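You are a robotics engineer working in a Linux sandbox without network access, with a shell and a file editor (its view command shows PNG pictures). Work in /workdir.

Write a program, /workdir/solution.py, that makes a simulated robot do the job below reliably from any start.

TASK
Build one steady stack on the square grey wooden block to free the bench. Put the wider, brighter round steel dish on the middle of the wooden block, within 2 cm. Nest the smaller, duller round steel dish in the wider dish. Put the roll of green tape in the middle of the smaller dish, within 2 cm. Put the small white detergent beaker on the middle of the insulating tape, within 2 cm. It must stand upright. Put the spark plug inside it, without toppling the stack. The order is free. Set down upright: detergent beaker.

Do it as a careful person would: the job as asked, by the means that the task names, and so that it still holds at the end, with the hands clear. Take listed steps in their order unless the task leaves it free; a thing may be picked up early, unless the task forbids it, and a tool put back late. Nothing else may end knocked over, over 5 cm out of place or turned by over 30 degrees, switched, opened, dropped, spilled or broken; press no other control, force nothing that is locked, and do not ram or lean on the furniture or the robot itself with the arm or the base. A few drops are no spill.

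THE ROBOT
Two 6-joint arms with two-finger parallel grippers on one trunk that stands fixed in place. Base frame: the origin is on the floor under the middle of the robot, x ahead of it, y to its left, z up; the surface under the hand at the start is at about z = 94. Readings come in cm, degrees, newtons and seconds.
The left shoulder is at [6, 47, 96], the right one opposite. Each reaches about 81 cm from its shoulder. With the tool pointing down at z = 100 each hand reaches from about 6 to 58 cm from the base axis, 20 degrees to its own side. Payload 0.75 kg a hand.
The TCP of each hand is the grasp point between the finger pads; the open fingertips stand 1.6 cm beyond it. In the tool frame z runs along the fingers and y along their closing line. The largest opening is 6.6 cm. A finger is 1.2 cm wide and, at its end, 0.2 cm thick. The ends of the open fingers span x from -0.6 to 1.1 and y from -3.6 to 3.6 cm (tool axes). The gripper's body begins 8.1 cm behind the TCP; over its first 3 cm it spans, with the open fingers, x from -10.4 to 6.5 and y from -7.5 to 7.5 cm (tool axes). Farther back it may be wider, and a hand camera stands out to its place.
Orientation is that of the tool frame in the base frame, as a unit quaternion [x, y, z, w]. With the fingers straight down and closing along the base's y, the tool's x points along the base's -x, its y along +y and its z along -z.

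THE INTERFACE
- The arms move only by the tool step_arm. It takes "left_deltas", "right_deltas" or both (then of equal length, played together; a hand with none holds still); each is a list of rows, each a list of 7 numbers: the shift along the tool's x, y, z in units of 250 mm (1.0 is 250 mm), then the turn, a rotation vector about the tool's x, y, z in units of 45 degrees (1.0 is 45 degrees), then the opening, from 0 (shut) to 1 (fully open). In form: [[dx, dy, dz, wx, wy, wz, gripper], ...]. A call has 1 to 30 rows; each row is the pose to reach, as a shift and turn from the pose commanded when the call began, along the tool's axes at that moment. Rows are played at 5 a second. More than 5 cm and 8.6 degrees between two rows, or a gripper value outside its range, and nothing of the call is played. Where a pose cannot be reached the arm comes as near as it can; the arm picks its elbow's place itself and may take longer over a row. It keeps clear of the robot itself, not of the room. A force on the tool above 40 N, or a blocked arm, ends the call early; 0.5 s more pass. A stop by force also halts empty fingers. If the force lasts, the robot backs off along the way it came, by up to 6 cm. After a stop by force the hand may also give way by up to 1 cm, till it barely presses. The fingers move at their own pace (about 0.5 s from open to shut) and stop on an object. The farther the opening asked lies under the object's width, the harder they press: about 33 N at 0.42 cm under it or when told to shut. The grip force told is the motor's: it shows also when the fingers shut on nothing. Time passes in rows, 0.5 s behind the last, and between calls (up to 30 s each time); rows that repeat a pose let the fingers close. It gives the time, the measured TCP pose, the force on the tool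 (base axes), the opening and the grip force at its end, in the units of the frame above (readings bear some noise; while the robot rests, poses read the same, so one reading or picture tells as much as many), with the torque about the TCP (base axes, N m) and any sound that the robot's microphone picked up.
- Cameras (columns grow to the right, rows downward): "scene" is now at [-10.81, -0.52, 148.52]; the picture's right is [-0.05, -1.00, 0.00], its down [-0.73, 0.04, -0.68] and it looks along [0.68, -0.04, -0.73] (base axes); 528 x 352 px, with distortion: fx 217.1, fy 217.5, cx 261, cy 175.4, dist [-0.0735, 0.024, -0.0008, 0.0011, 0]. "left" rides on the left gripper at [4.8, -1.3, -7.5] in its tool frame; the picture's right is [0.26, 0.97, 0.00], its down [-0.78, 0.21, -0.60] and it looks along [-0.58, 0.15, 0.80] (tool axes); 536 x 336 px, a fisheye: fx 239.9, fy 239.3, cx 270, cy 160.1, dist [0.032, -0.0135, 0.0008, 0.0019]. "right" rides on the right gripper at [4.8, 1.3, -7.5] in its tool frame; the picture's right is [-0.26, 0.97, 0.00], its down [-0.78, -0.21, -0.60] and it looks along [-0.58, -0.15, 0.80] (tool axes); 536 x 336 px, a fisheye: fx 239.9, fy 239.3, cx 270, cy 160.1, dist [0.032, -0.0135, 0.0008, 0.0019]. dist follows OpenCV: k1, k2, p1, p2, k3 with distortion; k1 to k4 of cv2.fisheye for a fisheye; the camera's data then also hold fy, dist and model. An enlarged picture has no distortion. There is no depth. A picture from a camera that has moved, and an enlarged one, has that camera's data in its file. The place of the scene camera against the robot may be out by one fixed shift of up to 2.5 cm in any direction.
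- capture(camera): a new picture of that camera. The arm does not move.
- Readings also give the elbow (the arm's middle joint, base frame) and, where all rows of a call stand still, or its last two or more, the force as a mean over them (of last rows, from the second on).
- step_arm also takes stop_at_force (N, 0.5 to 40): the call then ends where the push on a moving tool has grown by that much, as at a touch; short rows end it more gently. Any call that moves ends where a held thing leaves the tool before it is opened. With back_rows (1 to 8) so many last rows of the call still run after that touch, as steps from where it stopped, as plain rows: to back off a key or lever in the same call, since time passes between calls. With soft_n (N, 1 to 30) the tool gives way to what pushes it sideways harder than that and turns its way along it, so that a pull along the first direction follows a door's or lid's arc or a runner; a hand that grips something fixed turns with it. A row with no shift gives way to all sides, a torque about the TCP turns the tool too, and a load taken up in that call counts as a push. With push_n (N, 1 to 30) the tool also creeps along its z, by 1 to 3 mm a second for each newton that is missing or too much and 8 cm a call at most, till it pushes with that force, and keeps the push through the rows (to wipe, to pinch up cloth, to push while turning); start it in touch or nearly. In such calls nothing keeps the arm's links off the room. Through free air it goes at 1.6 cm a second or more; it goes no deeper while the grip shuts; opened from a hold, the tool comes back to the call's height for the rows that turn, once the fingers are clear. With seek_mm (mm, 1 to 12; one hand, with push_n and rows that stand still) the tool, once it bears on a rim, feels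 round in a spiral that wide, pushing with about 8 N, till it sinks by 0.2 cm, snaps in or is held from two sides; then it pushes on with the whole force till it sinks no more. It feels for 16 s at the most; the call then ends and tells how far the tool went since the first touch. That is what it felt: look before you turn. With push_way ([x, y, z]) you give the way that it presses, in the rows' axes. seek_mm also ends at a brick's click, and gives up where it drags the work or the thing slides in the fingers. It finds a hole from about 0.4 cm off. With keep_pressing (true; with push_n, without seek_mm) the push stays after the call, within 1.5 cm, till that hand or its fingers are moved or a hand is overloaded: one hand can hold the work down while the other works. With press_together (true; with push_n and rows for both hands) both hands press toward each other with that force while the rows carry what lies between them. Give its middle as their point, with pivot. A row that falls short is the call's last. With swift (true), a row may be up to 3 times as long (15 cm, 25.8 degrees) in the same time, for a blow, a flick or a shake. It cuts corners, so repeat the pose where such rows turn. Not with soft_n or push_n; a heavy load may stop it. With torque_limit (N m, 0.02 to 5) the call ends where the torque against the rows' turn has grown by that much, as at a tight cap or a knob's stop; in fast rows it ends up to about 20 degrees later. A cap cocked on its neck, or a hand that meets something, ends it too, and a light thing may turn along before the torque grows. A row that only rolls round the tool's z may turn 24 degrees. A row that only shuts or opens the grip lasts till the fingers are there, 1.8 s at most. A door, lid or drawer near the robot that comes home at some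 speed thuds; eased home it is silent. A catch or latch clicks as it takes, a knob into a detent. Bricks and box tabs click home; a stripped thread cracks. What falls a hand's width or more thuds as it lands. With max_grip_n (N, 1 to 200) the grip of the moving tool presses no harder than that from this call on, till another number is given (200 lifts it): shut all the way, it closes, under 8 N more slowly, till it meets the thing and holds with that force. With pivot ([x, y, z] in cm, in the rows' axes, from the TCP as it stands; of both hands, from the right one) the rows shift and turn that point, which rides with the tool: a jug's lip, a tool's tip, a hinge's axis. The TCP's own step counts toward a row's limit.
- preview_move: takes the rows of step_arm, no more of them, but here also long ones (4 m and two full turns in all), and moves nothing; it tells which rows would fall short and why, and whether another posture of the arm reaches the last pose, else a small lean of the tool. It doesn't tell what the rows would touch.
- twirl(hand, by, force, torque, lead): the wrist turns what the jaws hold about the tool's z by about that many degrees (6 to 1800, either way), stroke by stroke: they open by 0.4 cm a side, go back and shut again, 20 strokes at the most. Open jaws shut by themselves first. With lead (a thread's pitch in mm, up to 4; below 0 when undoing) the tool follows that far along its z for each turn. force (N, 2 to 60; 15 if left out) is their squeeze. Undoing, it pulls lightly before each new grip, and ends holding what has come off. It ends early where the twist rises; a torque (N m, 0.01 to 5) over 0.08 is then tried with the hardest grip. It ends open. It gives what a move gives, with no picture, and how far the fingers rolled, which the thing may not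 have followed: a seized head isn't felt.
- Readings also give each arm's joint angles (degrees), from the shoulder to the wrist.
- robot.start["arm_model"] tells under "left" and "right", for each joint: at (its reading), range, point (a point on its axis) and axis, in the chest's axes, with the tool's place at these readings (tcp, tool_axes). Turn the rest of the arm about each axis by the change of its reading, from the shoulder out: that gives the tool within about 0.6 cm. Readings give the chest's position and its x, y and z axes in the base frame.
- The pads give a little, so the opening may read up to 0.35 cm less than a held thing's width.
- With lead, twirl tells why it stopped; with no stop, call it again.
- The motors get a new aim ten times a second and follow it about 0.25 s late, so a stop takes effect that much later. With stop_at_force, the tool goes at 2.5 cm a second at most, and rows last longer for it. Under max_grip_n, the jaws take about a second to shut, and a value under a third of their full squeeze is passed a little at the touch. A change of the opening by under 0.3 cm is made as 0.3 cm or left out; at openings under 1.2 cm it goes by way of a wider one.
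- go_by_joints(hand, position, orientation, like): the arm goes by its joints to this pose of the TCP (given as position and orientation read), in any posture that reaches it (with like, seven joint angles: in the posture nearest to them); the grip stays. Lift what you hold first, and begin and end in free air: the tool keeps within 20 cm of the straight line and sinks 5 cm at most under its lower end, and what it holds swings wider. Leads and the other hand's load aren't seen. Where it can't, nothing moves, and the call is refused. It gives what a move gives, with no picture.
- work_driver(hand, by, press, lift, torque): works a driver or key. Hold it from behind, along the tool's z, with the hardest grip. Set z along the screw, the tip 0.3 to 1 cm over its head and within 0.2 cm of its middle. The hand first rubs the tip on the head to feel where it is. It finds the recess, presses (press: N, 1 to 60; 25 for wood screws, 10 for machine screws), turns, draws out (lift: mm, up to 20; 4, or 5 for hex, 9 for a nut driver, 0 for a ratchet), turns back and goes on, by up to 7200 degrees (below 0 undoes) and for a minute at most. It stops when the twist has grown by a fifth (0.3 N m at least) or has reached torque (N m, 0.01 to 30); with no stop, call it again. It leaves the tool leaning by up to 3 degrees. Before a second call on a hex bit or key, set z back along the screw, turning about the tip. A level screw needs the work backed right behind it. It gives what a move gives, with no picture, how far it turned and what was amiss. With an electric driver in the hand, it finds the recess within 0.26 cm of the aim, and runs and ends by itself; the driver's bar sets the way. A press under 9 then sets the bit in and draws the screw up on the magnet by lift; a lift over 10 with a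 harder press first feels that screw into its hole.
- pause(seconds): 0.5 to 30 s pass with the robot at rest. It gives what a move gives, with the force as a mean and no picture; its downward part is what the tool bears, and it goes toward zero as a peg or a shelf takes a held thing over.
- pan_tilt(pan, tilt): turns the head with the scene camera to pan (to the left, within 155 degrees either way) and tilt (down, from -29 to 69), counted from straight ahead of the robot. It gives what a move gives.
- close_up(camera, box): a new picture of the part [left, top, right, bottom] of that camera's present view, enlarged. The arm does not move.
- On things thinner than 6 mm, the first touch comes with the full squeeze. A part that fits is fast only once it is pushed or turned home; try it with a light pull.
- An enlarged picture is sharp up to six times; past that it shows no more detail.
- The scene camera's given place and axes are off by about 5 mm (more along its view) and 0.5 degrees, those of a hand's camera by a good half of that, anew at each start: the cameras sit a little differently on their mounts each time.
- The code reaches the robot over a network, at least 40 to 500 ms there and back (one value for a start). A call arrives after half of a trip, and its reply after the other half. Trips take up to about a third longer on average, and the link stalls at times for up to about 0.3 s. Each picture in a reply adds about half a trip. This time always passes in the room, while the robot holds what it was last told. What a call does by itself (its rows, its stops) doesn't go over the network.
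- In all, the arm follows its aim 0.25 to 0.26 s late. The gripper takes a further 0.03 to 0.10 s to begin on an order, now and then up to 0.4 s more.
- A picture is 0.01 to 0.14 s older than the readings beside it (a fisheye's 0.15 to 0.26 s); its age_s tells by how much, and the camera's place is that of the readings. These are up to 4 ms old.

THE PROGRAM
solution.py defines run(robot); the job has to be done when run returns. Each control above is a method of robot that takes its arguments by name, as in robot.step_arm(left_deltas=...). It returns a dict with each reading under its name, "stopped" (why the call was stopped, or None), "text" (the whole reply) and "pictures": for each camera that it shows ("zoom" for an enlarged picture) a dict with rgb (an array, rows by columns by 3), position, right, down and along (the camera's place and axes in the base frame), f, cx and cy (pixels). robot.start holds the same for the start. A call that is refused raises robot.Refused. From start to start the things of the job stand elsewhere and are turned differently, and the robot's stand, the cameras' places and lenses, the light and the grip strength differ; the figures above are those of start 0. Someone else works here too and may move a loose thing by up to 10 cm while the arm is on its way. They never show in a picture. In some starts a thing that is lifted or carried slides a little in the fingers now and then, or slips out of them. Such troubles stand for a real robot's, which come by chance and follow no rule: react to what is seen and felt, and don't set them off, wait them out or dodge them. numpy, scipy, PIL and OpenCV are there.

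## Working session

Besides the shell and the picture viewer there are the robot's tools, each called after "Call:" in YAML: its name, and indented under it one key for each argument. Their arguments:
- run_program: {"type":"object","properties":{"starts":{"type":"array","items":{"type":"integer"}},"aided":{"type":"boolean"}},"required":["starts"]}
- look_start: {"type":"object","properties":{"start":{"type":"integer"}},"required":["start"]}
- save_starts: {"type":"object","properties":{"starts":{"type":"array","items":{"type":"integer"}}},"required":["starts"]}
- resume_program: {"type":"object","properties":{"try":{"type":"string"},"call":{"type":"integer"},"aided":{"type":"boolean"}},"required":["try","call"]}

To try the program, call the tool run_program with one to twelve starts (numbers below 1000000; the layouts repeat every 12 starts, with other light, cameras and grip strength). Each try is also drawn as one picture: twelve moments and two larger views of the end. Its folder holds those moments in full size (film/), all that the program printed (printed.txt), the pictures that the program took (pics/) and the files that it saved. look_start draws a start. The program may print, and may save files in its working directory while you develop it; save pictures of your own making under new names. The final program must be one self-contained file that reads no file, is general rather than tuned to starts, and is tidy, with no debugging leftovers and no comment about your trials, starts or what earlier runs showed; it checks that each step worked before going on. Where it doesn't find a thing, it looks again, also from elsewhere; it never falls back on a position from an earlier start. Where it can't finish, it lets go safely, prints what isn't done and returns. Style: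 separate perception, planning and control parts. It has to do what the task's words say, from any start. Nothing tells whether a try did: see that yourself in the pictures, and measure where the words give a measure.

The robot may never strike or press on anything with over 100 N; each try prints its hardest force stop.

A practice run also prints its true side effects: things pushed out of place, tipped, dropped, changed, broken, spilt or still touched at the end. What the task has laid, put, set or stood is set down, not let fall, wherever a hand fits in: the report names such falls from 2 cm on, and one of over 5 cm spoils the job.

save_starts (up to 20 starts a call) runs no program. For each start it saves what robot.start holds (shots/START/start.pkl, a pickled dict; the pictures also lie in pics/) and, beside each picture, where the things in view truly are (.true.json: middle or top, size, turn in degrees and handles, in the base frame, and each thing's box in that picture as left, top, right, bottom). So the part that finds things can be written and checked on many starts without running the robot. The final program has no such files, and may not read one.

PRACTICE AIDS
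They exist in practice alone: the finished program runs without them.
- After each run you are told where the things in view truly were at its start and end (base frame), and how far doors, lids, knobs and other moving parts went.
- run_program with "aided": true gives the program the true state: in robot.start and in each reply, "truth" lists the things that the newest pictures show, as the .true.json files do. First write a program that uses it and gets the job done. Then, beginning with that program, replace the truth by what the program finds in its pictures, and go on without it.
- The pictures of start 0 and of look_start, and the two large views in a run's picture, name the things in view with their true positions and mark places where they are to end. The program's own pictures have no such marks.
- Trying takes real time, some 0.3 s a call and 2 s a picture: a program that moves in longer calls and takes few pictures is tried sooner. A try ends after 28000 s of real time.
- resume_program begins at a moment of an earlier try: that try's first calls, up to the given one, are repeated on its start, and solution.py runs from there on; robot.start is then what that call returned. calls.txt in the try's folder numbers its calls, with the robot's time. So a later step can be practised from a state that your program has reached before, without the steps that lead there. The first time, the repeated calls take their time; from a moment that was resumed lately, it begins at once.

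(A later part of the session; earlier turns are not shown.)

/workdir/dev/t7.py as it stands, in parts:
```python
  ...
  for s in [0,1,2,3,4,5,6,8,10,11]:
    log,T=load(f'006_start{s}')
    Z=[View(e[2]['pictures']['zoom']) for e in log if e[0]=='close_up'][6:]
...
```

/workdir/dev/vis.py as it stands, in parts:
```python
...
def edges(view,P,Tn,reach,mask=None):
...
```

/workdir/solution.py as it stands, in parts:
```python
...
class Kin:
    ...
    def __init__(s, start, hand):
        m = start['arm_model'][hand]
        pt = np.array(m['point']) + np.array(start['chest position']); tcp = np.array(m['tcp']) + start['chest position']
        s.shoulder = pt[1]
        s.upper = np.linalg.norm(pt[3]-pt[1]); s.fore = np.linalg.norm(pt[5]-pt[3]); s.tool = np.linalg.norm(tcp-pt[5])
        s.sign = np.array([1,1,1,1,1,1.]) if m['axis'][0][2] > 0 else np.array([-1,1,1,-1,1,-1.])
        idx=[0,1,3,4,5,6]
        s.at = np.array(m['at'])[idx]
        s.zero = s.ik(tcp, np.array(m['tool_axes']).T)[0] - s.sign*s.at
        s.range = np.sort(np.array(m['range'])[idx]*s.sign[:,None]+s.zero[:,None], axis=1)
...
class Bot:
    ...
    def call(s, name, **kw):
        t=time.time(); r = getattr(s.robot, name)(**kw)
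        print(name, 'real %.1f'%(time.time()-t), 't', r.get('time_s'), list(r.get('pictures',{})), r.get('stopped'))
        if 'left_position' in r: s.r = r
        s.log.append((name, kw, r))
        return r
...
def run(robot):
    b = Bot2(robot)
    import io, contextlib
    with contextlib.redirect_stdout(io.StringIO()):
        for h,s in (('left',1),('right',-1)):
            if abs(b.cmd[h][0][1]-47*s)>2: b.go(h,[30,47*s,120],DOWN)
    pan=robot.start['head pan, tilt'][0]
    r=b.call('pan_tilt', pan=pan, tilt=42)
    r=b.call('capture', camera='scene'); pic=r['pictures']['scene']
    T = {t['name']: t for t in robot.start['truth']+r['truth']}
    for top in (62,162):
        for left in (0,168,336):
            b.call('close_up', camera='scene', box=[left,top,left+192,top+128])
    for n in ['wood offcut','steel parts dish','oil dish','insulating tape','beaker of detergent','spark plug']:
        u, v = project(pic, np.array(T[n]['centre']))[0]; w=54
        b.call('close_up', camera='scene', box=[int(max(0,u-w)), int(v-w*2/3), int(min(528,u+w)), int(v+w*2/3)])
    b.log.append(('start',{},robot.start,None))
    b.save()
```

View /tmp/m0.png

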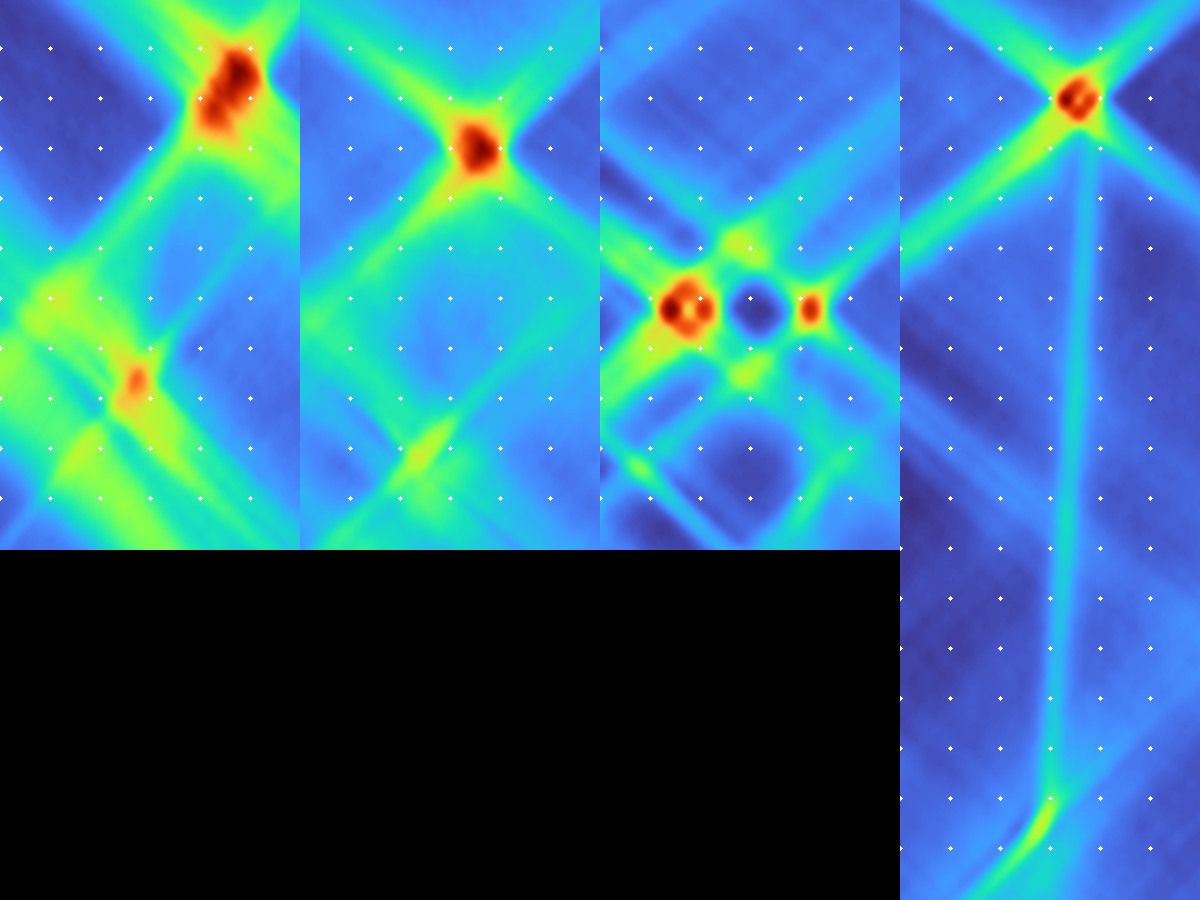

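```bash
mkdir -p /workdir/src; cd /workdir
cat > src/a_geometry.py <<'EOF'
"""Stack two dishes, a roll of tape, a beaker and a spark plug on a wooden block.

Lengths are in cm, angles in degrees, poses are 4x4 matrices in the base frame.

Models       shapes of the things and of the gripper
Perception   finds and tracks the things by fitting their outlines to pictures
Planning     chooses a hand, a grasp and clear, reachable ways
Control      moves the arms and works the cameras
Task         pick, place, check and recover
"""
from dataclasses import dataclass, field, replace
from itertools import product

import cv2
import numpy as np
from scipy.ndimage import maximum_filter
from scipy.spatial.transform import Rotation

# ============================================================================
# Geometry
# ============================================================================

X, Y, Z = np.eye(3)


def norm(v):
    return np.linalg.norm(v, axis=-1)


def unit(v):
    return v / (norm(v)[..., None] + 1e-12)


def angle_between(a, b):
    return np.degrees(np.arccos(np.clip((unit(a) * unit(b)).sum(-1), -1, 1)))


def bearing(v):
    return np.degrees(np.arctan2(v[..., 1], v[..., 0]))


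def shift(offset):
    offset = np.asarray(offset, float)
    pose = np.zeros(offset.shape[:-1] + (4, 4)) + np.eye(4)
    pose[..., :3, 3] = offset
    return pose


def spin(vector, pivot=(0.0, 0.0, 0.0)):
    """The turn by a rotation vector about a point."""
    vector = np.asarray(vector, float)
    pose = shift(np.zeros_like(vector))
    matrices = Rotation.from_rotvec(vector.reshape(-1, 3), degrees=True).as_matrix()
    pose[..., :3, :3] = matrices.reshape(vector.shape + (3,))
    return shift(pivot) @ pose @ shift(np.negative(pivot))


def turn(axis, degrees, pivot=(0.0, 0.0, 0.0)):
    return spin(np.asarray(degrees, float)[..., None] * axis, pivot)


def twist(six, pivot):
    """The motion given by a shift and a rotation vector about a point."""
    return shift(six[..., :3]) @ spin(six[..., 3:], pivot)


def rotation_vector(pose):
    return Rotation.from_matrix(pose[..., :3, :3]).as_rotvec(degrees=True)


def inverse(pose):
    return np.linalg.inv(pose)


def origin(pose):
    return pose[..., :3, 3]


def z_axis(pose):
    return pose[..., :3, 2]


def rotate(pose, vectors):
    return vectors @ np.swapaxes(pose[..., :3, :3], -1, -2)


def transform(pose, points):
    """Points (n, 3) under one pose, or under each of a stack of poses."""
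    return rotate(pose, points) + origin(pose)[..., None, :]


def straight_line(start, end, count):
    share = np.linspace(0, 1, count)[:, None]
    motion = np.r_[origin(end) - origin(start), rotation_vector(end @ inverse(start))]
    return twist(share * motion, origin(start)) @ start


def box_points(low, high, step):
    """Points on the faces of a box."""
    axes = [np.linspace(a, b, int(np.ceil((b - a) / step)) + 1) for a, b in zip(low, high)]
    points = np.array(list(product(*axes)))
    return points[(np.isclose(points, low) | np.isclose(points, high)).any(1)]


EOF
cat > src/b_models.py <<'EOF'
# ============================================================================
# Models
# ============================================================================

BENCH_Z = 94.0


class Block:
    """A square block with softened edges; the origin is in the middle of its foot."""

    def __init__(self, side, height):
        self.half = np.array([side, side, height]) / 2
        self.radius = side / np.sqrt(2)
        self.height = self.seat = height
        self.skin = box_points(-self.half, self.half, 2.0) + Z * height / 2

    def distance(self, points):
        excess = np.abs(points - Z * self.half[2]) - self.half
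        return norm(np.maximum(excess, 0)) + np.minimum(excess.max(-1), 0)

    def outline(self, eye):
        """Points and tangents of the silhouette seen from the eye."""
        half = self.half[0] - 0.06
        along = np.linspace(-half + 0.6, half - 0.6, 22)[:, None]
        heights = np.linspace(0.5, self.height - 0.5, 7)[:, None]
        sides = [X, Y, -X, -Y]
        facing = [eye @ side > half for side in sides]
        points, tangents = [], []
        for k, side in enumerate(sides):
            across = sides[k - 1]
            level = 0.04 if facing[k] else self.height - 0.06
            points.append(half * side + along * across + level * Z)
            tangents.append(np.tile(across, (len(along), 1)))
            if facing[k] != facing[k - 1]:
                points.append(half * (side + across) + heights * Z)
                tangents.append(np.tile(Z, (len(heights), 1)))
        return np.vstack(points), np.vstack(tangents)


class Lathe:
    """A solid of revolution about z, given by its cross-section as (radius, height) corners.

    rings are its sharp circular edges, flanks the straight stretches of its silhouette,
    and seat is the height at which it carries another thing.
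    """

    CELL, MARGIN = 0.025, 1.0

    def __init__(self, section, rings, flanks, seat=0.0, spacing=0.45):
        section = np.array(section, float)
        self.rings, self.flanks, self.seat, self.spacing = rings, flanks, seat, spacing
        self.radius, self.height = section.max(0)
        self.corner = np.array([0.0, section[:, 1].min() - self.MARGIN])
        size = ((section.max(0) + self.MARGIN - self.corner) / self.CELL).astype(int)
        solid = np.zeros(size[::-1], np.uint8)
        cv2.fillPoly(solid, [np.round((section - self.corner) / self.CELL).astype(np.int32)], 1)
        self.table = self.CELL * (cv2.distanceTransform(1 - solid, cv2.DIST_L2, 5)
                                  - cv2.distanceTransform(solid, cv2.DIST_L2, 5))
        self.skin = np.vstack([self._circle(r, h, 16)[0] for r, h in section if r > 0])

    @staticmethod
    def _circle(radius, height, count):
        angles = np.arange(count) * 2 * np.pi / count
        outward = np.stack([np.cos(angles), np.sin(angles), 0 * angles], 1)
        return radius * outward + height * Z, np.cross(Z, outward)

    def distance(self, points):
        cell = (np.stack([np.hypot(points[..., 0], points[..., 1]), points[..., 2]], -1)
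                - self.corner) / self.CELL
        inside = np.clip(cell, 0, np.array(self.table.shape[::-1]) - 1)
        index = (inside + 0.5).astype(int)
        return self.table[index[..., 1], index[..., 0]] + norm(cell - inside) * self.CELL

    def outline(self, eye):
        """Points and tangents of the edges and of the silhouette seen from the eye."""
        parts = [self._circle(r, h, max(8, round(2 * np.pi * r / self.spacing)))
                 for r, h in self.rings]
        for (r0, h0), (r1, h1) in self.flanks:
            radius_at_eye = r0 + (r1 - r0) * (eye[2] - h0) / (h1 - h0)
            if abs(radius_at_eye) >= norm(eye[:2]):
                continue
            count = max(2, round(1.5 * abs(h1 - h0) / self.spacing))
            share = (np.arange(count)[:, None] + 0.5) / count
            for sign in (-1, 1):
                angle = np.arctan2(eye[1], eye[0]) + sign * np.arccos(radius_at_eye / norm(eye[:2]))
                outward = np.array([np.cos(angle), np.sin(angle), 0.0])
                start, end = r0 * outward + h0 * Z, r1 * outward + h1 * Z
                parts.append((start + share * (end - start), np.tile(unit(end - start), (count, 1))))
        return np.vstack([p for p, _ in parts]), np.vstack([t for _, t in parts])


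BLOCK_SHAPE = Block(13.0, 5.0)
WIDE_DISH_SHAPE = Lathe(
    section=[(0, 0), (4.5, 0), (4.5, 0.9), (6.55, 0.9), (7.3, 3.9), (7.4, 4.2), (7.1, 4.2),
             (6.36, 1.2), (0, 1.2)],
    rings=[(7.36, 4.22), (6.36, 1.2)], flanks=[], seat=1.2)
SMALL_DISH_SHAPE = Lathe(
    section=[(0, 0), (5.75, 0), (6.33, 3.5), (6.1, 3.5), (5.62, 0.38), (0, 0.38)],
    rings=[(6.3, 3.5), (5.64, 0.38), (5.78, 0.1)], flanks=[], seat=0.38)
TAPE_SHAPE = Lathe(
    section=[(1.7, 0), (3.1, 0), (3.1, 1.9), (1.7, 1.9)],
    rings=[(3.1, 1.9), (2.01, 1.9), (1.7, 1.9), (3.1, 0.0)], flanks=[], seat=1.9, spacing=0.35)
BEAKER_SHAPE = Lathe(
    section=[(0, 0), (2.25, 0), (2.5, 0.4), (2.87, 7.5), (2.65, 7.5), (2.28, 0.4), (0, 0.4)],
    rings=[(2.87, 7.5), (2.65, 7.5), (2.38, 0.15)], flanks=[((2.5, 0.5), (2.87, 7.4))],
    seat=0.4, spacing=0.35)
PLUG_SHAPE = Lathe(
    section=[(0, -3.6), (0.64, -3.4), (0.64, -2.1), (0.92, -2.1), (0.92, -1.1), (1.12, -1.1),
             (1.12, 0.05), (0.6, 0.05), (0.6, 2.5), (0.28, 2.8), (0.28, 3.65), (0, 3.65)],
    rings=[(0.62, -3.38), (0.92, -2.1), (1.1, 0.05), (0.27, 3.65)],
    flanks=[((0.64, -3.3), (0.64, -2.15)), ((0.92, -2.05), (0.92, -1.15)),
            ((1.1, -1.05), (1.1, 0.0)), ((0.59, 0.1), (0.59, 2.45)),
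            ((0.59, 2.45), (0.36, 2.78)), ((0.28, 2.85), (0.28, 3.6))],
    spacing=0.25)


@dataclass(eq=False)
class Thing:
    """One thing of the job.

    rests lists the ways it can lie on a level surface, each as (pose, period of its turn).
    tint says how well colours inside and around it fit it, from 0 to 1.
    """
    name: str
    shape: object
    rests: list
    tint: object = None
    pose: np.ndarray = None

    def distance(self, points):
        local = (points - origin(self.pose)) @ self.pose[:3, :3]
        return self.shape.distance(local)

    def skin(self):
        return transform(self.pose, self.shape.skin)


def make_things():
    upright = (np.eye(4), 0)
    return [
        Thing("wooden block", BLOCK_SHAPE, [(np.eye(4), 90)]),
        Thing("wide dish", WIDE_DISH_SHAPE, [upright]),
        Thing("small dish", SMALL_DISH_SHAPE, [upright]),
        Thing("tape", TAPE_SHAPE, [upright]),
        Thing("beaker", BEAKER_SHAPE, [upright]),
        Thing("spark plug", PLUG_SHAPE, [(shift(1.15 * Z) @ turn(Y, 90), 360)]),
    ]


EOF
cat > src/c_perception.py <<'EOF'
# ============================================================================
# Perception
# ============================================================================

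class View:
    """A picture without distortion, its camera and its edges."""

    def __init__(self, picture):
        left, _, right = np.linalg.svd(np.stack([picture[k] for k in ("right", "down", "along")], 1))
        self.pose = shift(picture["position"])
        self.pose[:3, :3] = left @ right
        self.focal = float(picture["f"])
        self.centre = np.array([picture["cx"], picture["cy"]], float)
        self.colour = cv2.GaussianBlur(picture["rgb"].astype(np.float32), (0, 0), 0.7)
        self.tone = np.sqrt(self.colour)
        self.clear = cv2.erode(picture.get("valid", np.ones(self.colour.shape[:2], np.uint8)),
                               np.ones((7, 7), np.uint8), borderValue=0)
        self._fields = {}

    @property
    def eye(self):
        return origin(self.pose)

    def project(self, points):
        local = (points - self.eye) @ self.pose[:3, :3]
        return self.centre + self.focal * local[..., :2] / np.maximum(local[..., 2:], 1e-2)

    def pixels_per_cm(self, point):
        return self.focal / max((point - self.eye) @ z_axis(self.pose), 5.0)

    def normals(self, points, tangents):
        """Where outline points fall in the picture, and the way across the outline there."""
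        pixels = self.project(points)
        along = unit(self.project(points + 0.02 * tangents) - pixels)
        return pixels, np.stack([along[..., 1], -along[..., 0]], -1)

    @staticmethod
    def sample(image, pixels):
        flat = np.clip(pixels.reshape(-1, 2), -9, 9999).astype(np.float32)
        grid = np.resize(flat, (len(flat) // 1024 + 1, 1024, 2))
        values = cv2.remap(image, grid, None, cv2.INTER_LINEAR, borderValue=0)
        return values.reshape((-1,) + image.shape[2:])[:len(flat)].reshape(
            pixels.shape[:-1] + image.shape[2:])

    def hide(self, points):
        """Leave out the part of the picture that the hull of these points covers."""
        ahead = points[(points - self.eye) @ z_axis(self.pose) > 0.5]
        if len(ahead) > 2:
            hull = cv2.convexHull(np.clip(self.project(ahead), -2e4, 2e4).astype(np.int32))
            cv2.fillConvexPoly(self.clear, hull, 0)
            self._fields.clear()

    def field(self, blur):
        """Edge strength (0 to 1) and direction, as a vector at twice the edge's angle."""
        if 0 not in self._fields:
            dx, dy = (cv2.Sobel(self.tone, -1, *order) / 8 for order in ((1, 0), (0, 1)))
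            doubled = np.dstack([(dx * dx - dy * dy).sum(2), 2 * (dx * dy).sum(2)])
            self._fields[0] = doubled * (self.clear / (norm(doubled) + 0.08))[..., None]
        if blur not in self._fields:
            self._fields[blur] = cv2.GaussianBlur(self._fields[0], (0, 0), blur)
        return self._fields[blur]

    def response(self, pixels, normals, blur):
        """How much of an edge with the given normal there is at each pixel."""
        value, (x, y) = self.sample(self.field(blur), pixels), np.moveaxis(normals, -1, 0)
        return value[..., 0] * (x * x - y * y) + value[..., 1] * 2 * x * y


def stitch(pictures):
    """One picture from enlarged parts of the same view."""
    focal = max(p["f"] for p in pictures)
    corners = np.array([(np.array(corner) - (p["cx"], p["cy"])) * focal / p["f"]
                        for p in pictures for corner in ((0, 0), p["rgb"].shape[1::-1])])
    centre = -corners.min(0)
    width, height = np.ptp(corners, axis=0).astype(int)
    total, weight = np.zeros((height, width, 3), np.float32), np.zeros((height, width), np.float32)
    for picture in pictures:
        scale = focal / picture["f"]
        warp = np.c_[scale * np.eye(2), centre - scale * np.array([picture["cx"], picture["cy"]])]
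        ramps = [np.minimum(np.arange(n), np.arange(n)[::-1]) for n in picture["rgb"].shape[:2]]
        share = cv2.warpAffine(np.outer(*ramps).astype(np.float32), warp, (width, height))
        part = cv2.warpAffine(picture["rgb"].astype(np.float32), warp, (width, height),
                              flags=cv2.INTER_CUBIC, borderMode=cv2.BORDER_REPLICATE)
        overlap = (share > 0) & (weight > 0)
        if overlap.any():
            part *= (np.median(total[overlap] / weight[overlap, None])
                     / max(np.median(part[overlap]), 1.0))
        total += part * share[..., None]
        weight += share
    rgb = np.clip(total / np.maximum(weight, 1e-6)[..., None], 0, 255)
    return dict(pictures[0], rgb=rgb, valid=(weight > 0).astype(np.uint8),
                f=focal, cx=centre[0], cy=centre[1])


def unhidden(points, eye, thing, others):
    """Which points of a thing neither it nor the other things hide from the eye."""
    steps = np.arange(0.2, 18.0, 0.15)
    rays = points[:, None] + steps[:, None] * unit(eye - points)[:, None]
    before_eye = steps < norm(eye - points)[:, None]
    seen = ~((thing.distance(rays) < -0.04) & before_eye).any(1)
    for other in others:
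        if other is not thing and other.pose is not None and (
                norm(origin(other.pose) - origin(thing.pose)) < 30):
            margin = np.minimum(0.15, steps / 4 - 0.15)
            seen &= ~((other.distance(rays) < margin) & before_eye).any(1)
    return seen


def seen_outline(eye, thing, others=()):
    """Points and tangents of a thing's outline that can be seen from the eye."""
    points, tangents = thing.shape.outline(transform(inverse(thing.pose), eye[None])[0])
    points, tangents = transform(thing.pose, points), rotate(thing.pose, tangents)
    seen = unhidden(points, eye, thing, others)
    return points[seen], tangents[seen]


def pictured_outline(view, thing, others=()):
    points, tangents = seen_outline(view.eye, thing, others)
    shown = view.sample(view.clear, view.project(points)) > 0
    return points[shown], tangents[shown]


def nearest_edges(view, points, tangents, reach):
    """For each outline point the likeliest edge within reach (pixels): place, normal, weight."""
    pixels, normals = view.normals(points, tangents)
    offsets = np.arange(-reach - 1, reach + 1.01, 0.5)
    line = pixels[:, None] + offsets[:, None] * normals[:, None]
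    sideways = normals[:, None, ::-1] * (1, -1)
    tones = sum(view.sample(view.tone, line + k * sideways) for k in (-1.5, 0, 1.5)) / 3
    slope, offsets, line = norm(tones[:, 2:] - tones[:, :-2]), offsets[1:-1], line[:, 1:-1]
    quality = np.maximum(view.response(line, normals[:, None], 0), 0)
    quality[:, 1:-1] *= (slope[:, 1:-1] >= slope[:, 2:]) & (slope[:, 1:-1] > slope[:, :-2])
    quality[:, [0, -1]] = 0
    merit = quality * slope ** 0.25 * np.exp(-0.5 * (offsets / (0.7 * reach)) ** 2)
    rows, best = np.arange(len(points)), np.clip(merit.argmax(1), 1, len(offsets) - 2)
    before, peak, after = (slope[rows, best + k] for k in (-1, 0, 1))
    fine = np.clip(0.5 * (before - after) / np.minimum(before - 2 * peak + after, -1e-6), -1, 1)
    return pixels + (offsets[best] + 0.5 * fine)[:, None] * normals, normals, quality[rows, best]


def support(view, thing, others=()):
    """How much of the thing's outline lies on edges (0 to 1), and how much of it is in view."""
    points, tangents = pictured_outline(view, thing, others)
    if len(points) < 8:
        return 0.0, 0.0
    pixels, normals = view.normals(points, tangents)
    slack = max(1.0, 0.06 * view.pixels_per_cm(origin(thing.pose)))
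    found, _, quality = nearest_edges(view, points, tangents, round(slack) + 1)
    hit = quality * np.clip(2 - norm(found - pixels) / slack, 0, 1)
    return hit.mean(), len(points) / len(seen_outline(view.eye, thing)[0])


def search(view, points, tangents, pivot, spread):
    """The rigid motion, drawn from a given spread, that best lays an outline on edges."""
    if len(points) < 8:
        return np.eye(4)
    keep = np.linspace(0, len(points) - 1, min(len(points), 110)).astype(int)
    points, tangents, spread = points[keep], tangents[keep], np.asarray(spread, float)
    random = np.random.default_rng(0)
    draws = np.vstack([np.zeros(6), random.normal(size=(2400, 6))])
    travel = norm(view.project(transform(twist(draws[:60] * spread, pivot), points))
                  - view.project(points))
    step, blur = 1.0, np.clip(np.median(travel) / 4, 2, 10)
    for _ in range(5):
        motions = twist(draws * spread, pivot)
        pixels, normals = view.normals(transform(motions, points), rotate(motions, tangents))
        merit = np.maximum(view.response(pixels, normals, round(blur)), 0).mean(1)
        merit *= np.exp(-0.02 * (draws ** 2).sum(1))
        best = draws[np.argsort(-merit)[:30]]
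        step, blur = 0.45 * step, max(1.0, 0.6 * blur)
        draws = np.vstack([best, np.repeat(best, 20, 0) + step * random.normal(size=(600, 6))])
    return twist(best[0] * spread, pivot)


@dataclass
class Prior:
    """Where something is believed to be, and by how much that may be off about a pivot."""
    pose: np.ndarray
    spread: np.ndarray
    pivot: np.ndarray = None

    def __post_init__(self):
        self.spread = np.asarray(self.spread, float)
        self.pivot = origin(self.pose) if self.pivot is None else self.pivot

    def departure(self, pose):
        motion = pose @ inverse(self.pose)
        return np.r_[transform(motion, self.pivot[None])[0] - self.pivot, rotation_vector(motion)]


def adjust(view, priors, others=(), camera=None, reaches=(5, 3, 2, 2)):
    """Fit the poses of things ({thing: Prior}), and the camera's if it has a prior, to the edges."""
    bodies = list(priors.items()) + [(view, camera or Prior(view.pose, np.full(6, 1e-4)))]
    stiffness = np.concatenate([prior.spread for _, prior in bodies]) ** -2.0
    for reach in reaches:
        matches = []
        for thing in priors:
            points, tangents = pictured_outline(view, thing, others)
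            matches.append((transform(inverse(thing.pose), points),
                            *nearest_edges(view, points, tangents, reach)))
        for _ in range(3):
            departures = [prior.departure(body.pose) for body, prior in bodies]
            pivots = [prior.pivot + d[:3] for (_, prior), d in zip(bodies, departures)]
            normal, gradient = np.diag(stiffness), stiffness * np.concatenate(departures)
            for k, (thing, (local, found, normals, quality)) in enumerate(zip(priors, matches)):
                points = transform(thing.pose, local)
                pixels = view.project(points)
                error = ((pixels - found) * normals).sum(1)
                pull = np.stack([((view.project(points + 1e-3 * axis) - pixels) * normals).sum(1)
                                 for axis in (X, Y, Z)], 1) * 1e3
                jacobian = np.zeros((len(points), len(stiffness)))
                for block, sign in ((k, 1), (len(priors), -1)):
                    moment = np.radians(np.cross(points - pivots[block], pull))
                    jacobian[:, 6 * block:6 * block + 6] = sign * np.c_[pull, moment]
                noise = 1.0 + 0.08 * view.pixels_per_cm(origin(thing.pose))
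                weight = quality / (1 + (error / (0.35 * reach)) ** 2) / noise ** 2
                normal += jacobian.T @ (jacobian * weight[:, None])
                gradient += jacobian.T @ (weight * error)
            steps = -np.linalg.solve(normal, gradient).reshape(-1, 6)
            for (body, _), step, pivot in zip(bodies, steps, pivots):
                body.pose = twist(step, pivot) @ body.pose


def settle(view, thing, spread, others=()):
    """Move a thing's pose, within a spread, on to its outline in the picture."""
    prior = Prior(thing.pose, spread)
    thing.pose = search(view, *seen_outline(view.eye, thing, others), prior.pivot, spread) @ thing.pose
    adjust(view, {thing: prior}, others)


def candidates(view, thing, level, allowed, count):
    """The poses on a level surface at which the edges look most like the thing."""
    foot = np.r_[view.eye[:2], level]
    cell = 0.4 if thing.shape.radius < 2 else 0.7
    ranges = np.arange(cell, 100, cell)
    ways = np.arange(-180, 180, np.degrees(cell / max(1.4 * (view.eye[2] - level), 25)))
    places = shift(foot) @ turn(Z, ways)[None] @ shift(ranges[:, None] * X)[:, None]
    usable = allowed(origin(places)) & (view.sample(view.clear, view.project(origin(places))) > 0)
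    blur = max(1, round(0.45 * cell * view.focal / (1.5 * (view.eye[2] - level))))
    found = []
    for rest, period in thing.rests:
        attitudes = turn(Z, np.arange(0, max(period, 1), 7.5 if period < 180 else 12)) @ rest
        scores = np.zeros((len(attitudes),) + usable.shape)
        for band in np.array_split(np.arange(len(ranges)), 10):
            rows, columns = np.nonzero(usable[band])
            if not len(rows):
                continue
            poses = places[band[rows], columns]
            eye = np.array([-ranges[band].mean(), 0, view.eye[2] - level])
            for k, attitude in enumerate(attitudes):
                points, tangents = seen_outline(eye, replace(thing, pose=attitude))
                keep = np.linspace(0, len(points) - 1, 48).astype(int)
                pixels, normals = view.normals(transform(poses, points[keep]),
                                               rotate(poses, tangents[keep]))
                scores[k, band[rows], columns] = view.response(pixels, normals, blur).mean(1)
        best = scores.max(0)
        for row, column in np.argwhere((best == maximum_filter(best, 5)) & (best > 0)):
            pose = places[row, column] @ attitudes[scores[:, row, column].argmax()]
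            found.append((best[row, column], pose))
    found.sort(key=lambda item: -item[0])
    return found[:count]


EOF
cat > dev/common.py <<'EOF'
import glob, pickle, time, sys
import numpy as np, cv2
for f in sorted(glob.glob('/workdir/src/*.py')): exec(compile(open(f).read(), f, 'exec'))
np.set_printoptions(precision=2, suppress=True, linewidth=180)
NAMES=['wood offcut','steel parts dish','oil dish','insulating tape','beaker of detergent','spark plug']
def load(run):
    log = pickle.load(open(f'/workdir/runs/{run}/log.pkl','rb'))
    T={}
    for e in log:
        for t in e[2].get('truth',[]): T.setdefault(t['name'],t)
    return log,T
def true_pose(t,i):
    c=np.array(t['centre'])
    if i==5: return shift(c)@turn(Z,t['yaw'])@turn(Y,90)
    return shift([c[0],c[1],t['foot_top_z'][0]])@turn(Z,t['yaw'])
def overlay(view, things, k=1, img=None, col=(255,0,0)):
    if img is None:
        img=(view.colour*(.6+.4*view.clear[...,None])).astype(np.uint8); img=cv2.resize(img,None,fx=k,fy=k,interpolation=cv2.INTER_CUBIC)
    for t in things:
        if t.pose is None: continue
        for u,v in (view.project(pictured_outline(view,t,things)[0])+.5)*k-.5:
            cv2.circle(img,(int(round(u*16)),int(round(v*16))),12,col,-1,cv2.LINE_AA,4)
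    return img
def save(img,f): cv2.imwrite(f,img[...,::-1])
def grid(ims,cols):
    h=max(i.shape[0] for i in ims); w=max(i.shape[1] for i in ims)
    W=np.zeros((h*((len(ims)+cols-1)//cols),w*cols,3),np.uint8)
    for k,i in enumerate(ims): W[k//cols*h:k//cols*h+i.shape[0],k%cols*w:k%cols*w+i.shape[1]]=i
    return W
EOF
cat > dev/d1.py <<'EOF'
from common import *
def allowed(p): return (np.hypot(p[...,0]-6,np.abs(p[...,1])-47)<72)&(p[...,0]>8)
for s in map(int,sys.argv[1:]):
    log,T=load(f'006_start{s}')
    v=View(stitch([e[2]['pictures']['zoom'] for e in log if e[0]=='close_up'][:6]))
    things=make_things(); line=f'{s:2d}'
    for i,t in enumerate(things):
        t0=time.time(); c=candidates(v,t,94,allowed,12 if i==5 else 5); t1=time.time(); res=[]
        for rank,(sc,pose) in enumerate(c):
            u=replace(t,pose=pose); settle(v,u,[.4,.4,.3,.5,.5,5 if i in(0,5) else .01]); su,seen=support(v,u)
            res.append((norm((origin(u.pose)-origin(true_pose(T[NAMES[i]],i)))[:2])<(4.2 if i!=5 else 3.5),su,sc,rank))
        tr=max([r for r in res if r[0]],default=(0,0,0,-1)); fa=max([r for r in res if not r[0]],default=(0,0,0,-1))
        line+=f' | {t.name[:4]} #{tr[3]} {tr[1]:.2f}/{fa[1]:.2f} {t1-t0:.1f}+{time.time()-t1:.1f}s'
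    print(line,flush=True)
EOF
cd dev; python3 d1.py 0 1 2 3 4 5 > /tmp/a.txt & python3 d1.py 6 7 8 10 11 19 > /tmp/b.txt; wait; cat /tmp/a.txt /tmp/b.txt
```

```text
 0 | wood #-1 0.00/0.60 1.8+0.3s | wide #0 0.82/0.50 0.2+0.4s | smal #0 0.75/0.42 0.2+0.4s | tape #0 0.95/0.51 0.1+0.4s | beak #0 0.90/0.61 0.2+0.4s | spar #-1 0.00/0.55 13.4+0.8s
 1 | wood #-1 0.00/0.61 1.5+0.3s | wide #0 0.88/0.45 0.1+0.4s | smal #0 0.77/0.45 0.1+0.4s | tape #0 0.81/0.49 0.1+0.4s | beak #0 0.94/0.47 0.1+0.4s | spar #-1 0.00/0.56 11.2+0.9s
 2 | wood #1 0.90/0.60 1.3+0.3s | wide #0 0.89/0.46 0.1+0.4s | smal #0 0.84/0.43 0.1+0.4s | tape #0 0.82/0.48 0.1+0.4s | beak #0 0.89/0.56 0.1+0.4s | spar #-1 0.00/0.52 10.0+0.8s
 3 | wood #0 0.83/0.54 1.5+0.3s | wide #0 0.88/0.50 0.1+0.4s | smal #0 0.71/0.44 0.1+0.4s | tape #0 0.95/0.54 0.1+0.4s | beak #1 0.90/0.66 0.1+0.4s | spar #-1 0.00/0.58 11.1+0.8s
 4 | wood #4 0.88/0.76 1.5+0.3s | wide #0 0.89/0.41 0.1+0.3s | smal #0 0.74/0.44 0.1+0.4s | tape #0 0.94/0.49 0.1+0.4s | beak #0 0.82/0.64 0.1+0.4s | spar #-1 0.00/0.55 10.3+0.8s
 5 | wood #2 0.89/0.77 1.5+0.3s | wide #0 0.91/0.45 0.1+0.3s | smal #0 0.75/0.44 0.1+0.4s | tape #0 0.93/0.48 0.1+0.3s | beak #0 0.80/0.61 0.1+0.3s | spar #-1 0.00/0.55 10.5+0.8s
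 6 | wood #-1 0.00/0.55 1.3+0.3s | wide #0 0.88/0.45 0.1+0.4s | smal #0 0.78/0.43 0.1+0.4s | tape #0 0.92/0.54 0.1+0.4s | beak #0 0.87/0.52 0.1+0.4s | spar #-1 0.00/0.52 9.1+0.8s
 7 | wood #2 0.92/0.44 1.1+0.3s | wide #0 0.88/0.35 0.1+0.4s | smal #-1 0.00/0.38 0.1+0.4s | tape #0 0.90/0.43 0.1+0.4s | beak #0 0.87/0.62 0.1+0.4s | spar #8 0.43/0.56 7.1+0.9s
 8 | wood #1 0.82/0.62 1.5+0.3s | wide #0 0.89/0.45 0.1+0.3s | smal #0 0.76/0.43 0.1+0.4s | tape #0 0.93/0.47 0.1+0.4s | beak #0 0.80/0.59 0.1+0.4s | spar #-1 0.00/0.59 11.2+0.9s
10 | wood #1 0.90/0.73 2.4+0.3s | wide #0 0.93/0.47 0.1+0.3s | smal #0 0.75/0.43 0.1+0.4s | tape #0 0.95/0.50 0.1+0.3s | beak #0 0.92/0.65 0.1+0.4s | spar #-1 0.00/0.55 11.0+0.8s
11 | wood #3 0.88/0.62 1.7+0.3s | wide #0 0.82/0.48 0.1+0.4s | smal #0 0.74/0.41 0.1+0.3s | tape #0 0.85/0.47 0.1+0.4s | beak #0 0.90/0.57 0.1+0.3s | spar #-1 0.00/0.57 12.4+0.8s
19 | wood #2 0.93/0.49 1.0+0.3s | wide #0 0.92/0.36 0.1+0.3s | smal #-1 0.00/0.39 0.1+0.4s | tape #0 0.92/0.46 0.1+0.4s | beak #0 0.88/0.63 0.1+0.4s | spar #-1 0.00/0.56 6.6+0.8s
```

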